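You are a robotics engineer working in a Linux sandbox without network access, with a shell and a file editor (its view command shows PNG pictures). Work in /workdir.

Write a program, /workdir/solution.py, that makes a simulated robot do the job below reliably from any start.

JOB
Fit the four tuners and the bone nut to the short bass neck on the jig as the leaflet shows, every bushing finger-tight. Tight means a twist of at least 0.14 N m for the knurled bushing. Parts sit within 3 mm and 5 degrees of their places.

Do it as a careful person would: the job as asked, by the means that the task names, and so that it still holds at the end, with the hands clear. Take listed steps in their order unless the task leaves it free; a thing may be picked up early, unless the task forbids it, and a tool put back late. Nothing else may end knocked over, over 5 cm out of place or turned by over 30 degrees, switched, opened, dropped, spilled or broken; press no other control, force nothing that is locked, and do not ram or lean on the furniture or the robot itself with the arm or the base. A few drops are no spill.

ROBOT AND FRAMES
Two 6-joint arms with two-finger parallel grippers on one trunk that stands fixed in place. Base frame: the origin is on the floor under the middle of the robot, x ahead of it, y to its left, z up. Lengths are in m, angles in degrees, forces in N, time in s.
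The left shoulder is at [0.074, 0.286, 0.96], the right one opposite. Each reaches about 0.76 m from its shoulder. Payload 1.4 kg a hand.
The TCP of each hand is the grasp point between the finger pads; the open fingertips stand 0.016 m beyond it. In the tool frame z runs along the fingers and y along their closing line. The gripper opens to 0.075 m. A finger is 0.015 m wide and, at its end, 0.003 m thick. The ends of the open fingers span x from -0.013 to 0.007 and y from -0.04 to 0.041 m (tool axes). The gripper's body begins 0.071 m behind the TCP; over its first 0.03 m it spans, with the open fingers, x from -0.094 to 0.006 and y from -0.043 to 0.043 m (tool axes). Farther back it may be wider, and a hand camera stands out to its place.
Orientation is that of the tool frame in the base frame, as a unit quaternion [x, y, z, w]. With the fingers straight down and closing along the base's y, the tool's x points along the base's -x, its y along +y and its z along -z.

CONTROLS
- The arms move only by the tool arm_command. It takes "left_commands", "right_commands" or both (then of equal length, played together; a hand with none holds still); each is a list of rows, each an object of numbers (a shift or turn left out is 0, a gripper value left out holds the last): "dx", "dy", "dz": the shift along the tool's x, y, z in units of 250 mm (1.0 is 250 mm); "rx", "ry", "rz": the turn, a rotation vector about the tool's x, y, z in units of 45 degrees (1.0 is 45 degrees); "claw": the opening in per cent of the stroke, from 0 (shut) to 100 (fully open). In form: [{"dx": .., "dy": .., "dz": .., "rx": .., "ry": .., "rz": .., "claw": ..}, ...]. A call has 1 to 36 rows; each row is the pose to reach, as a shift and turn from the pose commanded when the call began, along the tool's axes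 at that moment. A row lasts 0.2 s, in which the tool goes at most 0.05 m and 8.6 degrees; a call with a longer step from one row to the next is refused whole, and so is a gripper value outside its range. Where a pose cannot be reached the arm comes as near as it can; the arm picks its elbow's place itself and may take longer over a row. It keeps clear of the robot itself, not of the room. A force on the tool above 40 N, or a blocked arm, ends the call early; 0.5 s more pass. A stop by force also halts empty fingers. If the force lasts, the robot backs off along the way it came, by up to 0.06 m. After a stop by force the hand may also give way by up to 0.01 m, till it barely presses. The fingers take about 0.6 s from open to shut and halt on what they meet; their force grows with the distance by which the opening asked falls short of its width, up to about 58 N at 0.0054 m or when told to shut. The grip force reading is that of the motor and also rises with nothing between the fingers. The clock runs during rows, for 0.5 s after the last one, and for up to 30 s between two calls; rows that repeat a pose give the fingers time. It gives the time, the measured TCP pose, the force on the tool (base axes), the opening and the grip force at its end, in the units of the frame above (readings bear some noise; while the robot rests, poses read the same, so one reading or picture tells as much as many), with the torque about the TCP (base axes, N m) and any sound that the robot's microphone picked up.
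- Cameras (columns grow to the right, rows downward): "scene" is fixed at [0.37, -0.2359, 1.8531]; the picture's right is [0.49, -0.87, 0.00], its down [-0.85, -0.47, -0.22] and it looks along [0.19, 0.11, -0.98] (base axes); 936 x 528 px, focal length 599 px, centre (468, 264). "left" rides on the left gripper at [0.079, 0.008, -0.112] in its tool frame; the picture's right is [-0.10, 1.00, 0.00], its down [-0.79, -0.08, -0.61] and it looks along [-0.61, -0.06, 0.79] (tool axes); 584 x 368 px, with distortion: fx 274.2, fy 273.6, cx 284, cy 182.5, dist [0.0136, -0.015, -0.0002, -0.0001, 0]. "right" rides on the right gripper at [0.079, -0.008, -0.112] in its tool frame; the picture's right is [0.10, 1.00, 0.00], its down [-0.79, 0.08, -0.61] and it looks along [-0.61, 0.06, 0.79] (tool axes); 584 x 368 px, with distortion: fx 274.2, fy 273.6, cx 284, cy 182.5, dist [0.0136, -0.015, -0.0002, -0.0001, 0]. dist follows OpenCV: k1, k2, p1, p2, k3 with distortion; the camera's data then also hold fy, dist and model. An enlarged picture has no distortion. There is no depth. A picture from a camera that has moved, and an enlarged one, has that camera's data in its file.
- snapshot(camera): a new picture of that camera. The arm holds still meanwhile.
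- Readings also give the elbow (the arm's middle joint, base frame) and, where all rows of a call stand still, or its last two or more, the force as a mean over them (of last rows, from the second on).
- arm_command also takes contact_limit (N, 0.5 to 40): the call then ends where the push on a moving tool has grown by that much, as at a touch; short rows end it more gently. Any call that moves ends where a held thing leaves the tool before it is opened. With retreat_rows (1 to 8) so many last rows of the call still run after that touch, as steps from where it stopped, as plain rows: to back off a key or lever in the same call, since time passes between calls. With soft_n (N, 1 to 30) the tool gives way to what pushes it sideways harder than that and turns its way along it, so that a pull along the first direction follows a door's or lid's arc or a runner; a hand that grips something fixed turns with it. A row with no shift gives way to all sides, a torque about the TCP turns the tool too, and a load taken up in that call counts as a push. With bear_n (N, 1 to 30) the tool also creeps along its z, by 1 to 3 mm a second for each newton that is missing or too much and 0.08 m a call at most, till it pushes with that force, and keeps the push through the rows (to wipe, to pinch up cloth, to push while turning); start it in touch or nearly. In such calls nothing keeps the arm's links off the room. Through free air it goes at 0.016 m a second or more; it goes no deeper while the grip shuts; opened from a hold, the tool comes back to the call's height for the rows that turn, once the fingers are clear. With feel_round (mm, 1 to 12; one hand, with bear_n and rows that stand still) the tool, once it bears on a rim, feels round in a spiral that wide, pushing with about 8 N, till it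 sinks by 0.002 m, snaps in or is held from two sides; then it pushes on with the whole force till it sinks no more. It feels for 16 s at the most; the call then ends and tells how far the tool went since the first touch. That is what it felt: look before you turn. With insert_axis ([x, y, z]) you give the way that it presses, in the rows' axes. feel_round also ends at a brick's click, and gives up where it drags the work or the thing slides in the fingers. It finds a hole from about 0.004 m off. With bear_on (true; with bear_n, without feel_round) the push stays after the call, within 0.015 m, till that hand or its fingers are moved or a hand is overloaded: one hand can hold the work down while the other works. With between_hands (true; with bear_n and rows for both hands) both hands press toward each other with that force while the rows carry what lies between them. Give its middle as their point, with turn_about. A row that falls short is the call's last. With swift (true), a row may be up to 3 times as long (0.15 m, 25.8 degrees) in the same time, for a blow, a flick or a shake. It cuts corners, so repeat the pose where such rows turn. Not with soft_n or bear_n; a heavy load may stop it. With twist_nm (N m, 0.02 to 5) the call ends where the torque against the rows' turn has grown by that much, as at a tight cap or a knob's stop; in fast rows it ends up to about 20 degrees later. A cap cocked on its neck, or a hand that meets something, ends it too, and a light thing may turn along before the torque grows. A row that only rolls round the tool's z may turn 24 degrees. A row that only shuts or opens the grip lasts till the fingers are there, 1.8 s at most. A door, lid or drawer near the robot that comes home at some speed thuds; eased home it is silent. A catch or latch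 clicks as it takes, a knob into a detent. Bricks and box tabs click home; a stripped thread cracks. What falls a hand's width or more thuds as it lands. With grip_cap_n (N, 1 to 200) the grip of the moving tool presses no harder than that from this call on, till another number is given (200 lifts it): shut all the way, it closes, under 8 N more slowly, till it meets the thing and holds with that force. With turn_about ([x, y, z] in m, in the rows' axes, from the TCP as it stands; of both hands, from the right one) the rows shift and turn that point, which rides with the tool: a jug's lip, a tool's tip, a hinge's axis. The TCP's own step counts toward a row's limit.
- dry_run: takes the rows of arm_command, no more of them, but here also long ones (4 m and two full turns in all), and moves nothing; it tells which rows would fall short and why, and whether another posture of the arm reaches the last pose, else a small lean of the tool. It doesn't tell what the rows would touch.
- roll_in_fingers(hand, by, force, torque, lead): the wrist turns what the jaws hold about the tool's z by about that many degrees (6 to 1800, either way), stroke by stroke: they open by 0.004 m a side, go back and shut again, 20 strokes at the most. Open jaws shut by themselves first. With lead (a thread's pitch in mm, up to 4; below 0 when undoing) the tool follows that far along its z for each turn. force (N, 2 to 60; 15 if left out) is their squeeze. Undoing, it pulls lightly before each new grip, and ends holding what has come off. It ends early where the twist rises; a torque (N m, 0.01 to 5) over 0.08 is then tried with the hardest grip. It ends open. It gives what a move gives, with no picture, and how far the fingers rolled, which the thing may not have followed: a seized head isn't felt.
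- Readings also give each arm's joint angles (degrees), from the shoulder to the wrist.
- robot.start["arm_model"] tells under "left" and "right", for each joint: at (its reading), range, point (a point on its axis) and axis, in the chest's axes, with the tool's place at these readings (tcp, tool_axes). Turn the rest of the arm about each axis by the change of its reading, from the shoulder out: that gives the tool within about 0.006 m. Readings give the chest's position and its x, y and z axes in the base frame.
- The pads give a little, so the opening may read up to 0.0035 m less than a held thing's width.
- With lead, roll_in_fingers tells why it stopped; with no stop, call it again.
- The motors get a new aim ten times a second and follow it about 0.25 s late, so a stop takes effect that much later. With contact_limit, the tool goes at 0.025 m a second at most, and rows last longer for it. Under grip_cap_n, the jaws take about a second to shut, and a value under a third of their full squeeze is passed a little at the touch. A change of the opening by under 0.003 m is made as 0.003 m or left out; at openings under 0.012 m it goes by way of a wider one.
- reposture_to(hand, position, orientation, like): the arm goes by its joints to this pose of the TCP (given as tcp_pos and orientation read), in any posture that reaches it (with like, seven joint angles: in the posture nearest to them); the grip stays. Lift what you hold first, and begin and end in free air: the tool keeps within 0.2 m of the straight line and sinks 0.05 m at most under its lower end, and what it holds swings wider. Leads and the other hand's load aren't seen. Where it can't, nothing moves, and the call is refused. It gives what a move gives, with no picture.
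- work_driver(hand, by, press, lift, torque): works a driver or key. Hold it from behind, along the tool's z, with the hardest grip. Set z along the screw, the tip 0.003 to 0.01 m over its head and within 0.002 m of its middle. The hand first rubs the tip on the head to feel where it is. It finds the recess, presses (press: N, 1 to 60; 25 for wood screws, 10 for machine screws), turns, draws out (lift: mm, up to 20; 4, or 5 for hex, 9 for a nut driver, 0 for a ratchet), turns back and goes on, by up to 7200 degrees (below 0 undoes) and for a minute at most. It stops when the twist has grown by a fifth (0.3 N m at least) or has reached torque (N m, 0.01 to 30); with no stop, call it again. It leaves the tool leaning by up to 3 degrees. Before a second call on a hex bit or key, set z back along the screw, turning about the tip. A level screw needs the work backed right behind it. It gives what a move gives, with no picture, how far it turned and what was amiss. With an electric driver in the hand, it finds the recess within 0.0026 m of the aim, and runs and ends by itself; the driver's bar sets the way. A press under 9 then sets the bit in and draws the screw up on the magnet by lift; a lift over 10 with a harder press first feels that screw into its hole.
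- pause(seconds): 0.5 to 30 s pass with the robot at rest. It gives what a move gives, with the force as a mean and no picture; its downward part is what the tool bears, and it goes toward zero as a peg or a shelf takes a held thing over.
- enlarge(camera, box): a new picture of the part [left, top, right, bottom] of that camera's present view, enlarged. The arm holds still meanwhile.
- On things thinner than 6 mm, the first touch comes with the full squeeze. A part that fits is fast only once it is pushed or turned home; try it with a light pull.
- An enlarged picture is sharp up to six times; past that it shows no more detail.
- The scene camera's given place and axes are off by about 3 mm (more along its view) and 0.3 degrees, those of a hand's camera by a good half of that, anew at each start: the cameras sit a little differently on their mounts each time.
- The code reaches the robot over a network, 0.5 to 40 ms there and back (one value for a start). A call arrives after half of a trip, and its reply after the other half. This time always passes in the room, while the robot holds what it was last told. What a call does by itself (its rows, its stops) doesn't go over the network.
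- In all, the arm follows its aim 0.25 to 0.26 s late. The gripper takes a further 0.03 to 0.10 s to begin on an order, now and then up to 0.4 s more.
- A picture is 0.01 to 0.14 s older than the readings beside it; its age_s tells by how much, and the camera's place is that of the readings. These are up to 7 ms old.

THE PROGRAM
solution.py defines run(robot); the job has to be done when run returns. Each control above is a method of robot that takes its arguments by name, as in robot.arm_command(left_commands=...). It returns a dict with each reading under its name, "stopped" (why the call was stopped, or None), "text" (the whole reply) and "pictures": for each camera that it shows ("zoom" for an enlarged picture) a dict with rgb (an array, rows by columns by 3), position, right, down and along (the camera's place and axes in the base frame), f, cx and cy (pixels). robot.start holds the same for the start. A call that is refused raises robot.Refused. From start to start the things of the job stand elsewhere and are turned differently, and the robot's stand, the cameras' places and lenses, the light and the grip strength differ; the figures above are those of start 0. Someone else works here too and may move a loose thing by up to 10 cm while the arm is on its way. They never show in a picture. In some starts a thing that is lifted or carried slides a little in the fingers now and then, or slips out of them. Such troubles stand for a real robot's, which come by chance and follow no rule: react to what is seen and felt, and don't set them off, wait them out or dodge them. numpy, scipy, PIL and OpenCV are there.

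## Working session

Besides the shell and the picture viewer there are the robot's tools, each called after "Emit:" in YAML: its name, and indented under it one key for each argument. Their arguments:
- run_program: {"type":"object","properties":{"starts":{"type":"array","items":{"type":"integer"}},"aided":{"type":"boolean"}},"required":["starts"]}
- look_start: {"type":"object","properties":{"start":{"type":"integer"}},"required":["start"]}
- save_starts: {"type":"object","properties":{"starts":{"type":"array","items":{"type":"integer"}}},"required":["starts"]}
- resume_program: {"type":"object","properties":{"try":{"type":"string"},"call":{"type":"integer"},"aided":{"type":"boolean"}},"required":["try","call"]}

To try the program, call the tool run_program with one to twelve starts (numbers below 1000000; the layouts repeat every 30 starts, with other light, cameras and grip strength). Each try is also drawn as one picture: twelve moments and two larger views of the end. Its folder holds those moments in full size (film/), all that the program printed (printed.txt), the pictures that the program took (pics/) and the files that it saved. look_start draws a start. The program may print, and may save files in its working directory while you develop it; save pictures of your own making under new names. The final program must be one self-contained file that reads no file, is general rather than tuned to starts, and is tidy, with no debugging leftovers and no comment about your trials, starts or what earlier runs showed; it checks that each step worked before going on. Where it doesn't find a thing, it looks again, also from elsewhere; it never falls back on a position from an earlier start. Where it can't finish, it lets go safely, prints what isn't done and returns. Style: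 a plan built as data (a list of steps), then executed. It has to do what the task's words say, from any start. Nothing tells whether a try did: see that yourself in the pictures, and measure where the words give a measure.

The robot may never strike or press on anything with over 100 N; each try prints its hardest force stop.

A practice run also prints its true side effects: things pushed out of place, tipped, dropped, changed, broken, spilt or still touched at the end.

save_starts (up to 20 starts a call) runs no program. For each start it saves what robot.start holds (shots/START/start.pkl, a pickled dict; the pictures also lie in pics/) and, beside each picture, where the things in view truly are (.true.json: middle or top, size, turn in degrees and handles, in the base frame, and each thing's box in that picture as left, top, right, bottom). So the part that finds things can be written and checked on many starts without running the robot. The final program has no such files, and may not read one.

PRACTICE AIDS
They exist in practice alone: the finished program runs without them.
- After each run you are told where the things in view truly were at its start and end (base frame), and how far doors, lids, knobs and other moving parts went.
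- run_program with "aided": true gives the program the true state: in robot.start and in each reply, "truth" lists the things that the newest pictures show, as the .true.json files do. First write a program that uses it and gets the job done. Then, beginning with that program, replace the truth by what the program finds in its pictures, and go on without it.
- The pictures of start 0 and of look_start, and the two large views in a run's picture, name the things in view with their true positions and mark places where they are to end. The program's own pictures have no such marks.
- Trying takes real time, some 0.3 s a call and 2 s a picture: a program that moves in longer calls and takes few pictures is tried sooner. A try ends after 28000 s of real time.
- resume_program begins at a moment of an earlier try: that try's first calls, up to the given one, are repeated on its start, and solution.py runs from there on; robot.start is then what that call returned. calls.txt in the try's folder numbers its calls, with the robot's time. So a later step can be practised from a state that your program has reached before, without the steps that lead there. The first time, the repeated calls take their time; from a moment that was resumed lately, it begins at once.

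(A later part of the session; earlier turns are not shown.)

```bash
cd /workdir; wc -l src/*; cat src/00_head.py src/10_shapes.py
```

```text
   93 src/00_head.py
  222 src/10_shapes.py
  260 src/20_vision.py
  360 src/30_arm.py
  208 src/40_cell.py
  158 src/50_grips.py
  175 src/60_moves.py
  120 src/65_neck.py
  155 src/70_rings.py
   47 src/90_plan.py
 1798 total
"""Fits four tuners, their washers and bushings, and the bone nut to a bass neck on its jig.

The parts are found by laying edge models over the pictures.  The same models tell where the
hands truly are, and a filter learns from this how the arms depart from their readings.
The jig stands too far off for an upright hand, so the hands work leaning forward.
"""
import collections
import contextlib
import dataclasses
import functools
import itertools

import cv2
import numpy as np
from scipy.spatial import ConvexHull, cKDTree
from scipy.spatial.transform import Rotation

MM = 0.001
DEG = np.pi / 180
BENCH = 0.74


class Setback(Exception):
    """A step did not do what it should."""


class Halt(Setback):
    """A move was ended early."""


# ---------------------------------------------------------------- poses (4 x 4 matrices)

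def shift(x=0.0, y=0.0, z=0.0):
    pose = np.eye(4)
    pose[:3, 3] = x, y, z
    return pose


def turn(axis, degrees):
    i, j = {"x": (1, 2), "y": (2, 0), "z": (0, 1)}[axis]
    pose = np.eye(4)
    pose[i, i] = pose[j, j] = np.cos(degrees * DEG)
    pose[j, i] = np.sin(degrees * DEG)
    pose[i, j] = -pose[j, i]
    return pose


def inverse(pose):
    out = np.eye(4)
    out[:3, :3] = pose[:3, :3].T
    out[:3, 3] = -pose[:3, :3].T @ pose[:3, 3]
    return out


def apply(pose, points):
    return np.asarray(points, float) @ pose[:3, :3].T + pose[:3, 3]


def motion(twist, pivot):
    """The move that turns by twist[3:] about the pivot and shifts by twist[:3]; one for each twist."""
    pose = np.tile(np.eye(4), twist.shape[:-1] + (1, 1))
    pose[..., :3, :3] = Rotation.from_rotvec(twist[..., 3:]).as_matrix()
    pose[..., :3, 3] = twist[..., :3] + pivot - pose[..., :3, :3] @ pivot
    return pose


def gap(pose, other):
    """The shift and the rotation vector, in base axes, that lead from other to pose."""
    spin = Rotation.from_matrix(pose[:3, :3] @ other[:3, :3].T).as_rotvec()
    return np.r_[pose[:3, 3] - other[:3, 3], spin]


def heading(pose):
    return np.arctan2(pose[1, 0], pose[0, 0]) / DEG


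def slant(pose):
    return np.arccos(np.clip(pose[2, 2], -1, 1)) / DEG


def wrap(degrees, period=360):
    return (degrees + period / 2) % period - period / 2


def standing(x, y, yaw=0.0, height=0.0):
    return shift(x, y, BENCH + height) @ turn("z", yaw)


def spread(xy, z, tilt, yaw):
    """Standard deviations of a pose, from millimetres and degrees."""
    return np.array([xy * MM, xy * MM, z * MM, tilt * DEG, tilt * DEG, yaw * DEG]) + 1e-7


# ---------------------------------------------------------------- shapes (in mm)

WALL, WOOD, CHERRY, CORK = (150, 135, 105), (175, 143, 97), (170, 110, 60), (160, 110, 62)
MAPLE, ROSEWOOD, WALNUT = (212, 160, 66), (62, 50, 50), (95, 62, 48)
BLACK, GRAPHITE, SLATE, SHADOW = (28, 28, 28), (35, 35, 35), (55, 58, 60), (55, 35, 18)
BONE, STEEL, BRASS, BRONZE, MIRROR = (240, 235, 212), (185, 178, 162), (235, 190, 50), (150, 95, 20), None


class Solid:
    """A convex piece of a thing: its face planes, its edges, points on its skin and its colour.

    traced tells which edges are looked for in pictures: "all", "upper" or "none".
    """

    def __init__(self, corners, colour, traced="all"):
        corners = np.asarray(corners, float) * MM
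        hull = ConvexHull(corners)
        self.planes, face = np.unique(np.round(hull.equations, 7), axis=0, return_inverse=True)
        self.corners, self.colour = corners[hull.vertices], colour
        self.triangles = corners[hull.simplices]
        ends, faces = [], []
        for i, simplex in enumerate(hull.simplices):
            for k, j in enumerate(hull.neighbors[i]):
                underneath = min(self.planes[face[i], 2], self.planes[face[j], 2]) < -0.9
                wanted = traced == "all" or (traced == "upper" and not underneath)
                if i < j and face[i] != face[j] and wanted:
                    a, b = corners[np.delete(simplex, k)]
                    cuts = np.linspace(a, b, int(np.linalg.norm(b - a) / 0.02) + 2)
                    ends += zip(cuts, cuts[1:])
                    faces += [(face[i], face[j])] * (len(cuts) - 1)
        self.ends, self.faces = np.reshape(ends, (-1, 2, 3)), np.array(faces, int).reshape(-1, 2)
        normals = self.planes[self.faces, :3]
        self.sharp = (normals[:, 0] * normals[:, 1]).sum(1) < 0.5

    @functools.lru_cache(None)
    def skin(self, spacing):
        points = [self.corners]
        for triangle in self.triangles:
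            tip = np.linalg.norm(np.roll(triangle, 1, 0) - np.roll(triangle, -1, 0), axis=1).argmin()
            a, b, c = np.roll(triangle, -tip, 0)
            length = max(np.linalg.norm(b - a), np.linalg.norm(c - a))
            for share in np.linspace(0, 1, int(length / spacing) + 2)[1:]:
                count = int(share * np.linalg.norm(c - b) / spacing) + 2
                points.append(np.linspace(a + share * (b - a), a + share * (c - a), count))
        points = np.concatenate(points)
        return points[np.unique(np.round(points / (0.7 * spacing)), axis=0, return_index=True)[1]]


def prism(outline, low, high, colour, traced="all"):
    return Solid([(x, y, z) for x, y in outline for z in (low, high)], colour, traced)


def box(xs, ys, zs, colour, traced="all"):
    return Solid(list(itertools.product(xs, ys, zs)), colour, traced)


def lathe(profile, colour, x=0.0, y=0.0, sides=24, traced="all"):
    """A round piece with an upright axis, from (diameter, height) pairs."""
    angles = np.arange(sides) * 2 * np.pi / sides
    return Solid([(x + d / 2 * np.cos(a), y + d / 2 * np.sin(a), z)
                  for d, z in profile for a in angles], colour, traced)


def spot(diameter, z, colour, x=0.0, y=0.0, sides=24):
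    return lathe([(diameter, z), (diameter, z + 0.06)], colour, x, y, sides)


PITCH = 45.0
BOARD, RIM, CORK_TOP = 18.0, 25.0, 24.0
CASE, THREAD_TOP, POST_TOP = 14.0, 38.0, 52.0
HEAD_BACK, HEAD_FACE, SLOT_FLOOR, FRETBOARD = 8.0, 22.0, 24.0, 29.0
NECK_AXIS, SLOT, NECK_END = -12.0, -180.0, -554.5
RIDGE, SEAT_PITCH, WASHER_THICK, BUSHING_HIGH, NUT_HIGH = 15.0, 48.0, 2.0, 9.0, 10.5


def half_width(y):
    return 19.0 + 9.0 * (y - SLOT) / (NECK_END - SLOT)


def jig_shape():
    """The origin is on the bench under the first pocket; the pockets follow along -y."""
    solids = [box((-52.2, 62.6), (40.0, -569.2), (0, BOARD), CHERRY),
              box((-47.0, 23.0), (-490.0, -549.5), (BOARD, CORK_TOP), CORK)]
    for x, y in itertools.product((-40.7, 50.6), (28.1, -560.3)):
        solids.append(lathe([(7.4, BOARD), (4.4, BOARD + 1.5)], STEEL, x, y, 12))
    for y in -PITCH * np.arange(4):
        high = (BOARD, RIM)
        solids.append(box((-19.5, -16.0), (y - 17.4, y + 17.4), high, SLATE))
        for side in (-1, 1):
            solids.append(box((-19.5, 19.5), (y + side * 13.5, y + side * 17.4), high, SLATE))
            solids.append(box((16.0, 19.5), (y + side * 5.5, y + side * 17.4), high, SLATE))
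    return solids


def neck_shape():
    """The origin is under the first hole, level with the back of the heel."""
    def strip(start, end):
        return [(NECK_AXIS + side * half_width(y), y) for y in (start, end) for side in (-1, 1)]

    head = [(17.8, 23.8), (13.8, 27.8), (-15.9, 27.8), (-46.0, -9.9), (-52.0, -124.8),
            (-31.0, -172.0), (7.0, -172.0), (17.8, -150.0)]
    back = [(NECK_AXIS + half_width(y) * np.cos(a), y, SLOT_FLOOR - 22 * np.sin(a))
            for y in (-172.0, -470.0) for a in np.linspace(0, np.pi, 9)]
    solids = [prism(head, HEAD_BACK, HEAD_FACE, MAPLE, "upper"),
              prism(strip(SLOT - 3, NECK_END), SLOT_FLOOR, FRETBOARD, ROSEWOOD),
              prism(strip(SLOT + 3, SLOT + 8), SLOT_FLOOR, FRETBOARD, ROSEWOOD),
              Solid(back, MAPLE, "none"),
              prism(strip(-470.0, NECK_END), 0, SLOT_FLOOR, MAPLE, "none")]
    solids += [spot(13.0, HEAD_FACE, SHADOW, 0, -PITCH * i) for i in range(4)]
    frets = SLOT - 583.2 * (1 - 0.5 ** (np.arange(18) / 12))
    solids += [spot(5.5, FRETBOARD, BONE, NECK_AXIS, frets[i - 1:i + 1].mean(), 12)
               for i in (3, 5, 7, 9, 12, 15, 17)]
    return solids


def tuner_shape(dull):
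    """The origin is under the post; the key points along x.  The lid shines, but for a dull margin."""
    def rounded(*corners):
        return [(sx * (15.0 - a), sy * (12.9 - b), z) for sx in (-1, 1) for sy in (-1, 1) for a, b, z in corners]

    key = [(x, side * y) for x, y in ((30.6, 5.9), (44.3, 14.7), (55.0, 9.8)) for side in (-1, 1)]
    return [Solid(rounded((2, 2, 0), (0, 2, 2), (2, 0, 2), (0, 2, CASE - 1.3), (2, 0, CASE - 1.3)), MIRROR),
            Solid(rounded((dull, 2, CASE - 1.3), (2, dull, CASE - 1.3), (2, 2, CASE)), (225, 222, 212)),
            prism(key, 8.2, 11.7, STEEL, "upper"), box((15, 31), (-2.2, 2.2), (7.8, 12), STEEL, "none"),
            lathe([(11.8, CASE), (11.8, THREAD_TOP - 1.5), (9, THREAD_TOP)], MIRROR),
            lathe([(9, THREAD_TOP), (9, POST_TOP - 2.5), (6.2, POST_TOP)], MIRROR),
            spot(6.2, POST_TOP, STEEL, sides=16)]


def rest_shape():
    """The origin is on the bench under the first washer; the others follow along -y."""
    return [box((-21.8, 21.8), (24.5, -224.5), (0, 6), WALNUT),
            box((-3, 3), (21, -165), (6, RIDGE), WALNUT, "none"),
            box((-7, 7), (-186, -210), (6, 11), WALNUT, "none")]


def ring_shape(outer, high, colour):
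    return [lathe([(outer - 1.6, 0), (outer, 0.8), (outer, high - 0.6), (outer - 1, high - 0.1)], colour, sides=32)]


def finger_shape(side):
    """In tool axes, with the pad at y = 0; from its end back to the slide."""
    sections = [[(x, side * y, z) for x in (back, 6.0) for y in (0, thick)]
                for back, thick, z in ((-5.9, 2.9, 14.3), (-26.2, 7.5, -12.3), (-50.0, 26.1, -58.2))]
    return [Solid(sections[0] + sections[1], BLACK), Solid(sections[1] + sections[2], BLACK)]


SHAPES = {
    "jig": jig_shape(),
    "neck": neck_shape(),
    "tuner": tuner_shape(0.1),
    "tuner from above": tuner_shape(1.7),
    "rest": rest_shape(),
    "washer": ring_shape(24, WASHER_THICK, GRAPHITE) + [spot(13.3, WASHER_THICK, WALNUT)],
    "bushing": ring_shape(20.3, BUSHING_HIGH, BRONZE) + [spot(19.8, BUSHING_HIGH - 0.1, BRASS),
                                                         spot(13.6, BUSHING_HIGH, (85, 62, 35))],
    "nut": [box((-19, 19), (-2.4, 2.4), (0, NUT_HIGH), BONE)],
    "bench": [box((-500, 700), (-1500, 1500), (-30, 0), WOOD, "none")],
    "rear": [box((85, 400), (-1200, 600), (0, 250), WALL, "none")],
    "side": [box((-170, 400), (-600, 0), (0, 105), WALL, "none"),
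             box((-170, 400), (-600, -90), (0, 200), WALL, "none")],
    "finger+": finger_shape(1),
    "finger-": finger_shape(-1),
    "palm": [box((-94, 6), (-48, 48), (-101, -58), BLACK, "none"),
             box((-76, -12), (-32, 32), (-200, -101), BLACK, "none")],
    "camera": [box((62, 96), (-25, 25), (-132, -100), BLACK, "none"),
               box((-12, 70), (-6, 6), (-135, -112), BLACK, "none")],
}


class Thing:
    """A shape at a pose."""

    def __init__(self, kind, pose):
        self.kind, self.pose, self.solids = kind, pose, SHAPES[kind]

    @property
    def place(self):
        return self.pose[:3, 3]

    def moved(self, move):
        return Thing(self.kind, move @ self.pose)

    def skin(self, spacing=0.004):
        return apply(self.pose, np.concatenate([solid.skin(spacing) for solid in self.solids]))


GROUND = Thing("bench", standing(0.6, 0))


def hand_parts(pose, width):
    return [Thing("finger+", pose @ shift(y=width / 2)), Thing("finger-", pose @ shift(y=-width / 2)),
            Thing("palm", pose)]


@functools.lru_cache(None)
def hand_skin(width):
    parts = hand_parts(np.eye(4), width) + [Thing("camera", np.eye(4))]
    return np.concatenate([part.skin(0.003 if "finger" in part.kind else 0.008) for part in parts])


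class Relief:
    """How high the things stand over each square millimetre of the bench, with a margin round them."""

    CORNER, SIZE = np.array([0.0, -0.9]), np.array([1000, 1800])

    def __init__(self, things, margin):
        heights = np.zeros(self.SIZE, np.float32)
        solids = [apply(thing.pose, solid.corners) for thing in things for solid in thing.solids]
        for corners in sorted(solids, key=lambda corners: corners[:, 2].max()):
            outline = cv2.convexHull(self.cells(corners)[:, ::-1].copy())
            cv2.fillConvexPoly(heights, outline, float(corners[:, 2].max() - BENCH))
        disc = cv2.getStructuringElement(cv2.MORPH_ELLIPSE, (2 * round(margin / MM) + 1,) * 2)
        self.heights = cv2.dilate(heights, disc)

    def cells(self, points):
        return np.clip(np.round((points[:, :2] - self.CORNER) / MM), 0, self.SIZE - 1).astype(np.int32)

    def headroom(self, points):
        return (points[:, 2] - BENCH - self.heights[tuple(self.cells(points).T)]).min()
```

```bash
cd /workdir; cat src/30_arm.py
```

```text
# ---------------------------------------------------------------- the arms (joints in degrees)

UPPER_ARM, FOREARM, CRANK, WRIST, HAND, TCP_OFFSET = 0.264, 0.2522, 13.76, 0.0739, 0.1664, 0.044
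LEAST_BEND, BEND = 10, np.array([0, -0.49, 1, -0.51, 0, 0])
LIMITS = np.array([[-148, -88, CRANK + LEAST_BEND, -88, 2, -118], [173, 118, 175, 88, 178, 118]])
FOLDED = np.array([-80.0, -20, 115, 70, 90, 0])
STIFFNESS = np.array([80.0, 80, 80, 10, 10, 10]) * DEG
BACKLASH = np.array([0.11, 0.06, 0.01, 0.02, 0.09, 0.05])
SCATTER = np.array([0.12, 0.22, 0.4, 0.25, 0.15, 0.14])
LEAST_STEP = np.array([0.15, 0.45, 0.5, 0.2, 0.15, 0.15])
JOINT_SETS = [np.flatnonzero(chosen) for chosen in itertools.product((0, 1), repeat=6)][1:]
TRIMS = 14
STROKE = 0.075
PAD = np.array([2.0, 0.0, 10.3]) * MM
NO_LOAD = (0.0, (0, 0, 0))

# An arm that rests further than this behind its aim counts as blocked.  Under a heavy load, the
# joints that are to stay are therefore left to their friction.
MOST_LEAD, EASED = np.array([0.06, 9 * DEG]), np.array([0, 0.7, 0.7, 0.7, 0, 0])

# What the filter learns: joint offsets, the shoulder's pose, two link lengths, the give of three
# joints under gravity, a rest that holds only near the present posture, and a shift of the tool.
ERROR_START = np.r_[np.zeros(6), 2 * MM, 0, -3 * MM, 0, -0.7 * DEG, 0, 0, 0, 0.06, 0, 0.24, np.zeros(9)]
ERROR_SPREAD = np.r_[0.6, 0.8, 0.6, 3.2, 1.6, 2.2, spread(6, 2, 0.35, 0.15), MM, MM,
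                     0.04, 0.1, 0.2, spread(0.8, 0.8, 0.17, 0.17), 3.5 * MM, 1.5 * MM, 2 * MM]
LOCAL, TOOL_SHIFT = slice(17, 23), slice(23, 26)
UPRIGHT = np.array([0.0, 30, 90, 60, 90, 0])


def shoulder(side):
    return np.array([0.06, -0.3 * side, 0.96])


def chain(side, q, longer=(0.0, 0.0)):
    """The tool's pose, and each joint's axis with a point on it; side is 1 for the right arm."""
    swing = shift(*shoulder(side)) @ turn("z", side * q[0])
    pitches = np.array([q[1], q[1] + q[2] - CRANK, q[1] + q[2] + q[3]]) * DEG
    lengths = np.array([UPPER_ARM + longer[0], FOREARM + longer[1], WRIST])
    local = np.zeros((6, 3))
    local[2:5, 0], local[2:5, 2] = (lengths * np.sin(pitches)).cumsum(), (lengths * np.cos(pitches)).cumsum()
    local[1:, 0] += 0.02
    local[5] = local[4]
    wrist = swing @ shift(*local[4]) @ turn("y", pitches[2] / DEG) @ turn("x", side * (q[4] - 90))
    axes = np.array([(0, 0, side), *[swing[:3, 1]] * 3, side * wrist[:3, 0], side * wrist[:3, 2]])
    return wrist @ turn("z", side * q[5]) @ shift(TCP_OFFSET, 0, HAND), axes, apply(swing, local)


def joints_for(side, pose):
    """The joint angles for a pose of the tool; the elbow comes out straight where it is too far."""
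    wrist = apply(pose, (-TCP_OFFSET, 0, -HAND)) - shoulder(side)
    swing = np.arctan2(wrist[1], wrist[0]) / DEG
    local = turn("z", -swing) @ pose
    across, pitch = np.arcsin(np.clip(-local[1, 2], -1, 1)), np.arctan2(local[0, 2], local[2, 2]) % (2 * np.pi)
    roll = heading(turn("x", -across / DEG) @ turn("y", -pitch / DEG) @ local)
    out, up = np.hypot(*wrist[:2]) - 0.02 - WRIST * np.sin(pitch), wrist[2] - WRIST * np.cos(pitch)
    bend = np.arccos(np.clip((out ** 2 + up ** 2 - UPPER_ARM ** 2 - FOREARM ** 2)
                             / (2 * UPPER_ARM * FOREARM), -1, 1))
    lift = np.arctan2(out, up) - np.arctan2(FOREARM * np.sin(bend), UPPER_ARM + FOREARM * np.cos(bend))
    return np.array([side * swing, lift / DEG, bend / DEG + CRANK, (pitch - lift - bend) / DEG - CRANK,
                     side * across / DEG + 90, side * roll])


def jacobian(side, q, point=(0, 0, 0)):
    """The shift of a point that rides with the tool, and the tool's turn, for one degree of each joint."""
    tool, axes, points = chain(side, q)
    return np.vstack([np.cross(axes, apply(tool, point) - points).T, axes.T]) * DEG


def damped(slope, miss, damping):
    """The damped least-squares step that makes up for a miss."""
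    return slope.T @ np.linalg.solve(slope @ slope.T + damping ** 2 * np.eye(len(miss)), miss)


def gravity(side, q, load=NO_LOAD):
    """The torques on the joints from the arm's own weight, and from a load (kg, place in tool axes)."""
    tool, axes, points = chain(side, q)
    places = np.vstack([points[2:5], apply(tool, [(-0.041, 0, -0.11), load[1]])])
    lever = places[:, None] - points
    torques = 9.81 * (axes[:, 1] * lever[..., 0] - axes[:, 0] * lever[..., 1])
    carried = np.arange(6) <= np.array([[1], [2], [3], [5]])
    return np.array([1.1, 0.68, 0.22, 1.0]) @ (torques[:4] * carried), load[0] * torques[4]


def room(q):
    """How many degrees the joints keep from their limits."""
    return min((q - LIMITS[0]).min(), (LIMITS[1] - q).min())


class Arm:
    """One arm: where it truly is, and moves that allow for its friction.

    aim holds what the joints were last told; after a halt that is known only roughly, and the arm
    is adrift.  q holds their readings plus the nudge, and is what postures are planned in.
    pose() gives the hand's place among the things, as learned from pictures.
    """

    def __init__(self, robot, name):
        self.robot, self.name, self.side = robot, name, 1 if name == "right" else -1
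        self.errors, self.doubt = ERROR_START.copy(), np.diag(ERROR_SPREAD ** 2)
        self.q = self.reading = self.aim = self.mount = self.held = self.grip = self.taken_from = self.held_width = None
        self.play, self.bias, self.bias_doubt = np.zeros(6), np.zeros(6), np.full(6, 0.01)
        self.load, self.adrift, self.offset_slope = NO_LOAD, True, jacobian(self.side, UPRIGHT)[:3]
        self.read(robot.start)
        self.last_seen_at = self.q

    def read(self, reply):
        rounded = np.delete(reply[self.name + "_joint angles"], 2)
        miss = reply[self.name + "_tcp_pos"] - chain(self.side, rounded)[0][:3, 3]
        self.reading = rounded + damped(jacobian(self.side, rounded)[:3], miss, 0.0035)
        q = self.reading + self.nudge(self.reading)
        if self.q is not None:
            step = q - self.q
            self.play = np.clip(self.play - step * (np.abs(step) > 0.07), -BACKLASH, BACKLASH)
        self.q, self.width = q, reply[self.name + "_grip_width"]
        self.force, self.moment = (np.array(reply[self.name + key]) for key in ("_ft_force", "_moment"))
        if self.held:
            self.held.pose = self.pose() @ self.grip

    # ---- where the hand is

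    def nudge(self, reading, errors=None):
        """How far the joints stand from a reading, so that their offsets hardly shift an upright tool.

        It grows as the elbow straightens, and follows the reading by about a degree a row.
        """
        errors = self.errors if errors is None else errors
        twist = np.r_[errors[TOOL_SHIFT] - self.offset_slope @ errors[:6], 0, 0, 0]
        return damped(jacobian(self.side, reading), twist, 0.01 * DEG)

    def lost_bend(self, q):
        """The square of the least bend that the nudge leaves the elbow; below zero where it straightens it."""
        return 4 * self.nudge(q)[2] * (q[2] - CRANK)

    def reachable(self, q):
        """The posture within the joints' limits; where the elbow would be too straight, the hand falls short."""
        for _ in range(3):
            q = q + max(CRANK + np.sqrt(LEAST_BEND ** 2 + max(self.lost_bend(q), 0)) - q[2], 0) * BEND
        return np.clip(q, *LIMITS)

    def reading_for(self, q):
        reading = q = self.reachable(q)
        for _ in range(3):
            elbow = (q[2] + CRANK + np.sqrt(max((q[2] - CRANK) ** 2 - self.lost_bend(reading), 0))) / 2
            reading = q - self.nudge(reading + (elbow - reading[2]) * BEND)
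        return reading

    def pose(self, q=None, errors=None):
        if q is None:
            q = self.q if errors is None else self.reading + self.nudge(self.reading, errors)
        errors = self.errors if errors is None else errors
        bent = q + errors[:6] + self.play
        bent[1:4] += errors[14:17] * sum(gravity(self.side, q, self.load))[1:4]
        tool = motion(errors[6:12], shoulder(self.side)) @ chain(self.side, bent, errors[12:14])[0]
        return motion(errors[LOCAL], tool[:3, 3]) @ tool

    def solve(self, pose, rounds=3):
        """The posture in which the hand is at that pose."""
        q = joints_for(self.side, pose)
        for _ in range(rounds):
            q = joints_for(self.side, chain(self.side, q)[0] @ inverse(self.pose(q)) @ pose)
        return q

    def eye(self):
        """The camera's pose, how it depends on the errors, and its covariance."""
        fade = np.ones(len(self.errors))
        fade[LOCAL] = np.exp(-np.sqrt(np.sum((self.q - self.last_seen_at) ** 2) + 9) / 50)
        self.last_seen_at = self.q
        self.errors = ERROR_START + fade * (self.errors - ERROR_START)
        self.doubt = self.doubt * np.outer(fade, fade) + np.diag((1 - fade ** 2) * ERROR_SPREAD ** 2)
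        eye = self.pose() @ self.mount
        slope = np.stack([gap(self.pose(errors=self.errors + 0.01 * step) @ self.mount, eye) / (0.01 * step.sum())
                          for step in np.diag(ERROR_SPREAD)], 1)
        return eye, slope, slope @ self.doubt @ slope.T

    def learn(self, slope, miss, information):
        """Takes in how far the camera was found from where it was thought to be."""
        noise = slope @ self.doubt @ slope.T + np.diag(spread(0.25, 0.25, 0.05, 0.05) ** 2)
        gain = self.doubt @ slope.T @ information @ np.linalg.inv(noise @ information + np.eye(6))
        self.errors = self.errors + gain @ miss
        self.doubt = self.doubt - gain @ slope @ self.doubt
        self.q = self.reading + self.nudge(self.reading)
        if self.held:
            self.held.pose = self.pose() @ self.grip

    def hold(self, part, mass, middle=(0, 0, 0)):
        """Notes that the fingers have shut on a part, which has brought it to their middle."""
        self.held, self.grip = part, inverse(self.pose()) @ part.pose
        self.taken_from, self.held_width = part.pose, self.width
        self.grip[1, 3] -= apply(self.grip, middle)[1]
        self.load = (mass, apply(self.grip, middle))
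        part.pose = self.pose() @ self.grip

    def holding(self):
        return self.held is not None and self.width > max(0.5 * self.held_width, self.held_width - 0.005)

    @property
    def laden(self):
        return self.load[0] > 0.2

    # ---- moves

    def lead(self, q, way):
        """How far the joints' aim has to lead so that they come to rest at q, each going that way or not at all."""
        own, load = gravity(self.side, q, self.load)
        torque, way = np.abs(own + load), np.where(way == 0, EASED * self.laden, way)
        ahead = np.array([0.22, 0.25, 0.6, 0.42, 0.6, 0.5]) + np.array([0, 0.085, 0, 0.42, 0.4, 0]) * torque
        behind = np.array([0.22, 0.0, 0.82, 0.35, 0.6, 0.5]) + np.array([0, 0.148, 0, 0.62, 0.4, 0]) * torque
        return self.bias - load / STIFFNESS + (ahead - behind) / 2 + way * (ahead + behind) / 2

    def aim_for(self, q, way):
        return self.reading_for(q) + self.lead(q, way)

    def rows_between(self, start, end, pace):
        """The tool's poses from one aim to another, close enough for a row each and for the nudge to keep up."""
        count = 1
        while True:
            aims = np.linspace(start, end, count + 1)
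            poses = [chain(self.side, aim)[0] for aim in aims]
            gaps = np.array([gap(b, a) for a, b in zip(poses, poses[1:])]).reshape(-1, 2, 3)
            nudges = np.abs(np.diff([[*self.nudge(aim), 100 / (aim[2] - CRANK)] for aim in aims], axis=0))
            excess = max((np.linalg.norm(gaps, axis=2) / (0.049, 8.4 * DEG)).max() / pace,
                         (nudges[:, :6].max(1) + nudges[:, 6]).max() / 1.1)
            if excess < 1:
                return poses[1:]
            count = int(count * excess) + 1

    def send(self, aims, width=None, hold=2, pace=1.0, wait=0, **options):
        """Goes through the aims, in as many rows as the limits of a row ask for."""
        poses, last = [chain(self.side, self.aim)[0]] * (1 + wait), self.aim
        for aim in aims:
            aim = np.clip(aim, *LIMITS)
            poses, last = poses + self.rows_between(last, aim, pace), aim
        poses += poses[-1:] * hold
        self.aim = last
        for first in range(0, len(poses) - 1, 36):
            rows = []
            for pose in poses[first + 1:first + 37]:
                twist = gap(inverse(poses[first]) @ pose, np.eye(4)) / np.repeat([0.25, 45 * DEG], 3)
                rows.append(dict(zip(("dx", "dy", "dz", "rx", "ry", "rz"), twist.tolist())))
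                if width is not None:
                    rows[-1]["claw"] = float(np.clip(100 * width / STROKE, 0, 100))
            reply = self.robot.arm_command(**{self.name + "_commands": rows}, **options)
            self.read(reply)
            if reply["stopped"]:
                self.aim, self.adrift = self.reading, True
                raise Halt(f"the {self.name} arm was stopped: {reply['stopped']}")

    def reposture(self, q):
        """Goes to a posture by the robot's own means, after which its aim is known again."""
        tool = chain(self.side, q)[0]
        self.read(self.robot.reposture_to(
            hand=self.name, position=tool[:3, 3].tolist(), like=np.insert(q, 2, 0).tolist(),
            orientation=Rotation.from_matrix(tool[:3, :3]).as_quat().tolist()))
        self.aim, self.adrift = np.array(q, float), False

    def find_aim(self):
        """Ends being adrift; the hand has to be in free air."""
        if self.adrift:
            self.reposture(np.clip(self.aim_for(self.q, 0), LIMITS[0] + 1, LIMITS[1] - 1))

    def aims_along(self, path):
        aims = []
        for start, end in zip([self.q] + list(path), path):
            way = np.sign(end - start) * (np.abs(end - start) > 0.12)
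            if np.abs(end - start).max() > 12:
                aims.append(self.aim_for(start + (end - start) * 3 / np.abs(end - start).max(), way))
            if way.any():
                pieces = int(abs(end[2] - start[2]) / 25) + 1
                aims += [self.aim_for(q, way) for q in np.linspace(start, end, pieces + 1)[1:]]
        return aims

    def follow(self, path, **options):
        """Goes through the postures of a path."""
        aims = self.aims_along(path)
        self.send(aims + (aims[-1:] + [self.aim_for(path[-1], 0)]) * self.laden, **options)

    def line(self, target, pace=0.4, **options):
        """Goes straight to a pose."""
        start = self.pose()
        way = gap(target, start)
        count = int(max(np.linalg.norm(way[:3]) / 0.015, np.linalg.norm(way[3:]) / (6 * DEG))) + 1
        self.follow([self.solve(motion(way * share, start[:3, 3]) @ start)
                     for share in np.arange(1, count + 1) / count], pace=pace, **options)

    def lifted(self, q, height, joints=(1, 3)):
        """The posture with the pads that much higher, by the shoulder and the wrist alone."""
        q, goal = np.array(q, float), apply(chain(self.side, q)[0], PAD) + (0, 0, height)
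        rows = slice(2 if len(joints) == 1 else 0, 3)
        for _ in range(3):
            miss = goal - apply(chain(self.side, q)[0], PAD)
            q[list(joints)] += np.linalg.lstsq(jacobian(self.side, q, PAD)[rows, joints], miss[rows], rcond=None)[0]
        return q

    def rise(self, height, **options):
        """Goes straight up or down, while the joints that land least exactly stay stuck."""
        count = int(abs(height) / 0.012) + 1
        self.follow([self.lifted(self.q, height * (i + 1) / count) for i in range(count)], **options)

    def press(self, depth, push=0.0):
        """Lowers the hand by the shoulder alone, which then pushes as if to go further by push."""
        way = np.eye(6)[1]
        self.send([self.aim_for(self.q, 0)] + [self.aim_for(self.lifted(self.q, -share * (depth + push), (1,)), way)
                                               for share in np.linspace(0, 1, 5)])

    def step(self, change):
        """Turns some joints a little and leaves the others stuck."""
        way, start = np.sign(change), self.q
        goal = start + (self.play + change + way * BACKLASH) * np.abs(way)
        lead = self.lead(goal, way)
        further = way * (way * (self.aim - self.reading - (goal - start + lead)) + 0.18).clip(0)
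        expected = self.reading_for(goal) + further
        self.send([expected + lead])
        moved = way * (self.q - start) > 0.1
        gain = moved * self.bias_doubt / (self.bias_doubt + SCATTER ** 2)
        self.bias += gain * (expected - self.reading).clip(-2, 2)
        self.bias_doubt = (1 - gain) * self.bias_doubt + 0.02 * SCATTER ** 2

    def miss(self, target, point, hover=None):
        """How far a point of the hand is from its target, and how the joints change that.

        With hover, the hand should stand that much higher, on the arc along which press() goes.
        """
        miss, slope = gap(target @ shift(*point), self.pose() @ shift(*point)), jacobian(self.side, self.q, point)
        if hover is None:
            return miss, slope
        shear = np.eye(6)
        shear[:, 2] = -slope[:, 1] / slope[2, 1]
        shear[2, 2] = 1
        return shear @ miss + hover * np.eye(6)[2], shear @ slope

    def overreach(self, change):
        """How much a step would leave the laden arm too far behind its aim."""
        if not self.laden:
            return 0.0
        lag = jacobian(self.side, self.q) @ self.lead(self.q, np.sign(change))
        return max((np.linalg.norm(lag.reshape(2, 3), axis=1) / MOST_LEAD).max() - 1, 0) ** 2

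    def settle(self, target, tolerance, point=PAD, hover=None, tries=TRIMS):
        """Trims the hand's pose, by the joints that land most exactly and ever less strictly.

        It tells how many steps that took.
        """
        for steps in range(tries):
            miss, slope = self.miss(target, point, hover)
            miss, slope = miss / tolerance, slope / tolerance[:, None]
            if np.abs(miss).max() < max(1, 0.7 + 0.1 * steps):
                return steps
            options = []
            for joints in JOINT_SETS:
                some, change = slope[:, joints], np.zeros(6)
                change[joints] = damped(some, miss, 0.14)
                change[joints] = np.copysign(np.abs(change).clip(LEAST_STEP, 6), change)[joints]
                rest = np.abs(miss - slope @ change)
                options.append((4 * np.sum((rest - 0.5).clip(0) ** 2) + 0.3 * rest @ rest + 2000 * self.overreach(change)
                                + 0.15 * np.sum((some * SCATTER[joints]) ** 2), change))
            self.step(min(options, key=lambda option: option[0])[1])
        return tries

    def fingers(self, width, hold=3, **options):
        self.send([self.aim], width, hold, **options)
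```

```bash
cd /workdir; cat src/40_cell.py
```

```text
# ---------------------------------------------------------------- the bench and what is on it

WORK_AREA = np.array([(0.28, -0.68), (0.80, 0.66)])

# For each kind: how many there are, the height of its top, the hues in which it stands out,
# the headings to try, and the share of its edges that has to be seen.
SEARCH = {
    "jig": (1, 22, [(-1, 0, 0)], range(-12, 13, 3), 0.5),
    "neck": (1, 24, [(0.8, 0.55, -0.3)], range(-42, 43, 3), 0.5),
    "rest": (1, 6, [(-0.6, -0.6, -0.4)], range(-45, 46, 3), 0.5),
    "tuner": (4, 12, [(-0.3, 0.2, 0.9)], range(0, 360, 10), 0.5),
    "nut": (1, NUT_HIGH, [(0, 0.4, 0.9)], range(0, 180, 10), 0.5),
    "bushing": (4, BUSHING_HIGH, [(0.6, 0.3, -0.75), (0.35, 0, -1), (0.7, 0.7, 0)], [0], 0.6),
    "washer": (4, WASHER_THICK, [(-0.6, -0.4, -0.1)], [0], 0.5),
}


def hand_pose(place, yaw, lean):
    """A hand with a level closing line whose fingers lean from straight down toward a heading."""
    return shift(*place) @ turn("z", yaw) @ turn("y", 180 - lean)


class Cell:
    """The robot with its arms, the loose things, and those that have been fitted."""

    def __init__(self, robot):
        self.robot, self.arms = robot, [Arm(robot, "left"), Arm(robot, "right")]
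        self.loose, self.fitted, self.walls, self.scene = [], {}, [], None

    @property
    def things(self):
        return self.loose + list(self.fitted.values())

    @property
    def jig(self):
        return self.fitted["jig", 0]

    def loose_part(self, kind, goal):
        parts = [part for part in self.loose if part.kind == kind]
        if not parts:
            raise Setback(f"no loose {kind} is to be seen")
        return min(parts, key=lambda part: np.linalg.norm(part.place - goal[:3, 3]))

    def relief(self, margin, without=None):
        return Relief([thing for thing in self.things + self.walls if thing is not without], margin)

    # ---- from above

    def enlarged(self, left, top, width, height):
        reply = self.robot.enlarge(camera="scene", box=[left, top, left + width, top + height])
        return reply["pictures"]["zoom"]

    def panorama(self):
        """The whole view of the scene camera, three times as sharp."""
        self.scene = self.scene or View(self.robot.snapshot(camera="scene")["pictures"]["scene"])
        width, height = (self.scene.size // 3).tolist()
        tiles = [[self.enlarged(j * width, i * height, width, height) for j in range(3)] for i in range(3)]
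        return View(dict(tiles[0][0], rgb=np.vstack([np.hstack([t["rgb"] for t in row]) for row in tiles])))

    def close_up(self, place):
        size = self.scene.size // 6
        corner = np.clip(self.scene.project(place) - size / 2, 0, self.scene.size - size).astype(int)
        return View(self.enlarged(*corner.tolist(), *size.tolist()))

    def find(self, view, kind, count, region=WORK_AREA):
        """The loose things of a kind that a picture shows, apart from those that are known."""
        _, top, hues, yaws, least = SEARCH[kind]
        model = Thing("tuner from above" if kind == "tuner" else kind, standing(0, 0))
        taken = Relief([t for t in self.things if (kind, t.kind) != ("washer", "rest")], 0.005)
        free_turn = len(yaws) > 1
        span = 0.6 * DEG * (yaws[1] - yaws[0]) if free_turn else 0
        found = []
        for hue in hues:
            poses = [(pose, score) for pose, score in likely_poses(view, model, top, hue, yaws, region)
                     if taken.headroom(np.array([(*pose[:2, 3], BENCH + MM)])) > 0]
            for pose, score in poses[:2 * count + 2]:
                thing = Thing(model.kind, pose)
                moves = grid(thing.place, np.eye(3), (0.003, 0.003, 0, 0, 0, span), (MM, MM, 0, 0, 0, span / 3))
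                fit = best_fit([view], [thing], self.things + [GROUND], thing.place,
                               spread(5, 0, 0, 5 * free_turn), moves, 1.5, 2)
                if fit.quality > least:
                    found.append((score * fit.quality, Thing(kind, fit.move @ pose)))
        chosen = []
        for _, thing in sorted(found, key=lambda entry: -entry[0]):
            if len(chosen) < count and all(np.linalg.norm(thing.place - t.place) > 0.018 for t in chosen):
                chosen.append(thing)
        return chosen

    def seated_washers(self, view, rest):
        """The washers that lie in their seats on the rest's ridge."""
        seats = [Thing("washer", rest.pose @ shift(0, -SEAT_PITCH * MM * i, RIDGE * MM)) for i in range(4)]
        fits = [Fit([view], [seat], [rest, GROUND], seat.place, spread(1.5, 0, 0, 0), (2, 1.5)) for seat in seats]
        return [seat.moved(fit.move) for seat, fit in zip(seats, fits) if fit.quality > 0.3]

    def survey(self):
        """Finds all loose things anew, with the arms out of the way."""
        for arm in self.arms:
            self.park(arm)
            arm.doubt = arm.doubt + np.diag(0.2 * ERROR_SPREAD) ** 2
        view, self.loose = self.panorama(), []
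        for kind, (count, *_) in SEARCH.items():
            count -= sum(thing.kind == kind for thing in self.things)
            found = self.find(view, kind, count) if count > 0 else []
            if kind == "rest" and found:
                found += self.seated_washers(view, found[0])
            if kind != "jig":
                self.loose += found
            elif found:
                self.fitted["jig", 0] = found[0]
            elif count:
                raise Setback("the jig is not to be seen")
        if not self.walls:
            rightmost = min(thing.skin()[:, 1].min() for thing in self.things)
            self.walls = [Thing("rear", self.jig.pose), Thing("side", standing(self.jig.place[0], rightmost - 0.05))]

    # ---- from the hands

    def hand_view(self, arm):
        view = View(self.robot.snapshot(camera=arm.name)["pictures"][arm.name])
        if arm.mount is None:
            tool = chain(arm.side, arm.reading)[0]
            fingers = hand_parts(tool, arm.width)
            moves = grid(tool[:3, 3], view.pose[:3, :3], (0.004, 0.004, 0, 0, 0, 0), (MM,) * 6)
            fit = best_fit([view], fingers, [], view.pose[:3, 3], spread(1.2, 1.2, 0.15, 0.15), moves)
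            arm.mount = inverse(tool) @ inverse(fit.move) @ view.pose
        return view

    def look(self, arm, anchors=None):
        """Learns where a hand is from what its camera shows of the anchors (of all things, if none are named)."""
        view = self.hand_view(arm)
        view.pose, slope, doubt = arm.eye()
        eye, axes = view.pose[:3, 3], view.pose[:3, :3]
        hand = hand_parts(arm.pose(), arm.width) + [arm.held] * bool(arm.held) + [GROUND]
        sight = np.sqrt(np.trace(doubt[3:, 3:]) / 3 + np.trace(doubt[:3, :3]) / 3 / 0.15 ** 2)
        doubt = doubt + np.diag(spread(2, 2, 0.5, 0.5) ** 2)
        for span in (min(4 * sight, 7.2 * DEG), 9.6 * DEG):
            moves = grid(eye, axes, (0, 0, 0, span, span, 0.6 * span), np.array([0, 0, 0, 0.6, 0.6, 1.5]) * DEG)
            fit = best_fit([view], self.things, hand, eye, doubt, moves, 2.5)
            miss = gap(fit.move @ shift(*eye), shift(*eye))
            if fit.quality > 0.38 and miss @ np.linalg.solve(doubt, miss) < 45:
                break
            if fit.count < 150:
                return view
        else:
            raise Setback(f"the {arm.name} camera does not show what it should")
        anchors = anchors or self.things
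        others = [thing.moved(fit.move) for thing in self.things if thing not in anchors]
        fit = Fit([view], anchors, others + hand, eye, spread(10, 10, 3, 3), (3, 1.5), fit.move)
        arm.learn(slope, gap(inverse(fit.move) @ view.pose, view.pose), fit.information)
        view.pose = arm.pose() @ arm.mount
        return view

    def refit(self, arm, views, things, sigma, least=0.3):
        """Corrects the pose of some things that move as one, and tells what share of their edges is seen."""
        others = [t for t in self.things if t not in things] + hand_parts(arm.pose(), arm.width) + [GROUND]
        pivot = apply(arm.pose(), PAD) if arm.held in things else things[0].skin().mean(0)
        fit = best_fit(views, things, others, pivot, sigma, scatter(pivot, sigma))
        if fit.quality > least:
            for thing in things:
                thing.pose = fit.move @ thing.pose
            if arm.held in things:
                arm.grip = inverse(arm.pose()) @ arm.held.pose
        return fit.quality

    # ---- getting about

    @staticmethod
    def waypoints(arm, start, end):
        """Postures that keep a wide swing from bulging out: folded up, or on the straight line."""
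        if min(start[0], end[0]) < FOLDED[0] + 10 < max(start[0], end[0]):
            return [np.r_[max(start[0], end[0]), FOLDED[1:]]]
        if abs(start[0] - end[0]) < 20:
            return []
        middle = arm.pose((start + end) / 2)
        middle[:3, 3] = (arm.pose(start) + arm.pose(end))[:3, 3] / 2
        return [arm.reachable(arm.solve(middle))]

    def travel(self, arm, goal, **options):
        """Takes an arm to a posture, no higher over the things than it must go."""
        relief, points = self.relief(0.012), hand_skin(STROKE)
        if arm.held:
            points = np.vstack([points, apply(inverse(arm.pose()), arm.held.skin())])
        heights = [arm.pose(q)[2, 3] for q in (arm.q, goal)]
        for level in min(heights) + np.arange(0, 0.2, 0.015):
            ends = [arm.reachable(arm.lifted(q, max(level - z, 0))) for q, z in zip((arm.q, goal), heights)]
            path = [ends[0], *self.waypoints(arm, *ends), ends[1]]
            postures = np.concatenate([np.linspace(a, b, 20) for a, b in zip(path, path[1:])])
            if all(relief.headroom(apply(arm.pose(q), points)) > 0.012 for q in postures):
                return arm.follow(path + [goal], **options)
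        raise Setback(f"the {arm.name} arm has no clear way")

    def park(self, arm):
        if arm.aim is None:
            arm.reposture(FOLDED)
        elif np.abs(arm.q - FOLDED).max() > 5:
            self.travel(arm, FOLDED)

    def take_turn(self, arm):
        """Parks the other arm; an arm that has not worked yet first looks round to learn its errors."""
        self.park(self.arms[arm is self.arms[0]])
        if arm.mount is not None:
            return True
        toward = apply(self.jig.pose, (-0.1, -0.25 - 0.15 * arm.side, 0)) - shoulder(arm.side)
        bearing = np.arctan2(toward[1], toward[0]) / DEG
        for radius, height, yaw, lean in ((0.38, 0.15, 0, 5), (0.46, 0.14, 30, 30), (0.5, 0.13, -25, 40)):
            place = apply(standing(*shoulder(arm.side)[:2], bearing), (radius, 0, height))
            self.travel(arm, arm.solve(hand_pose(place, bearing + yaw, lean)), width=STROKE, hold=4)
            self.look(arm)
```

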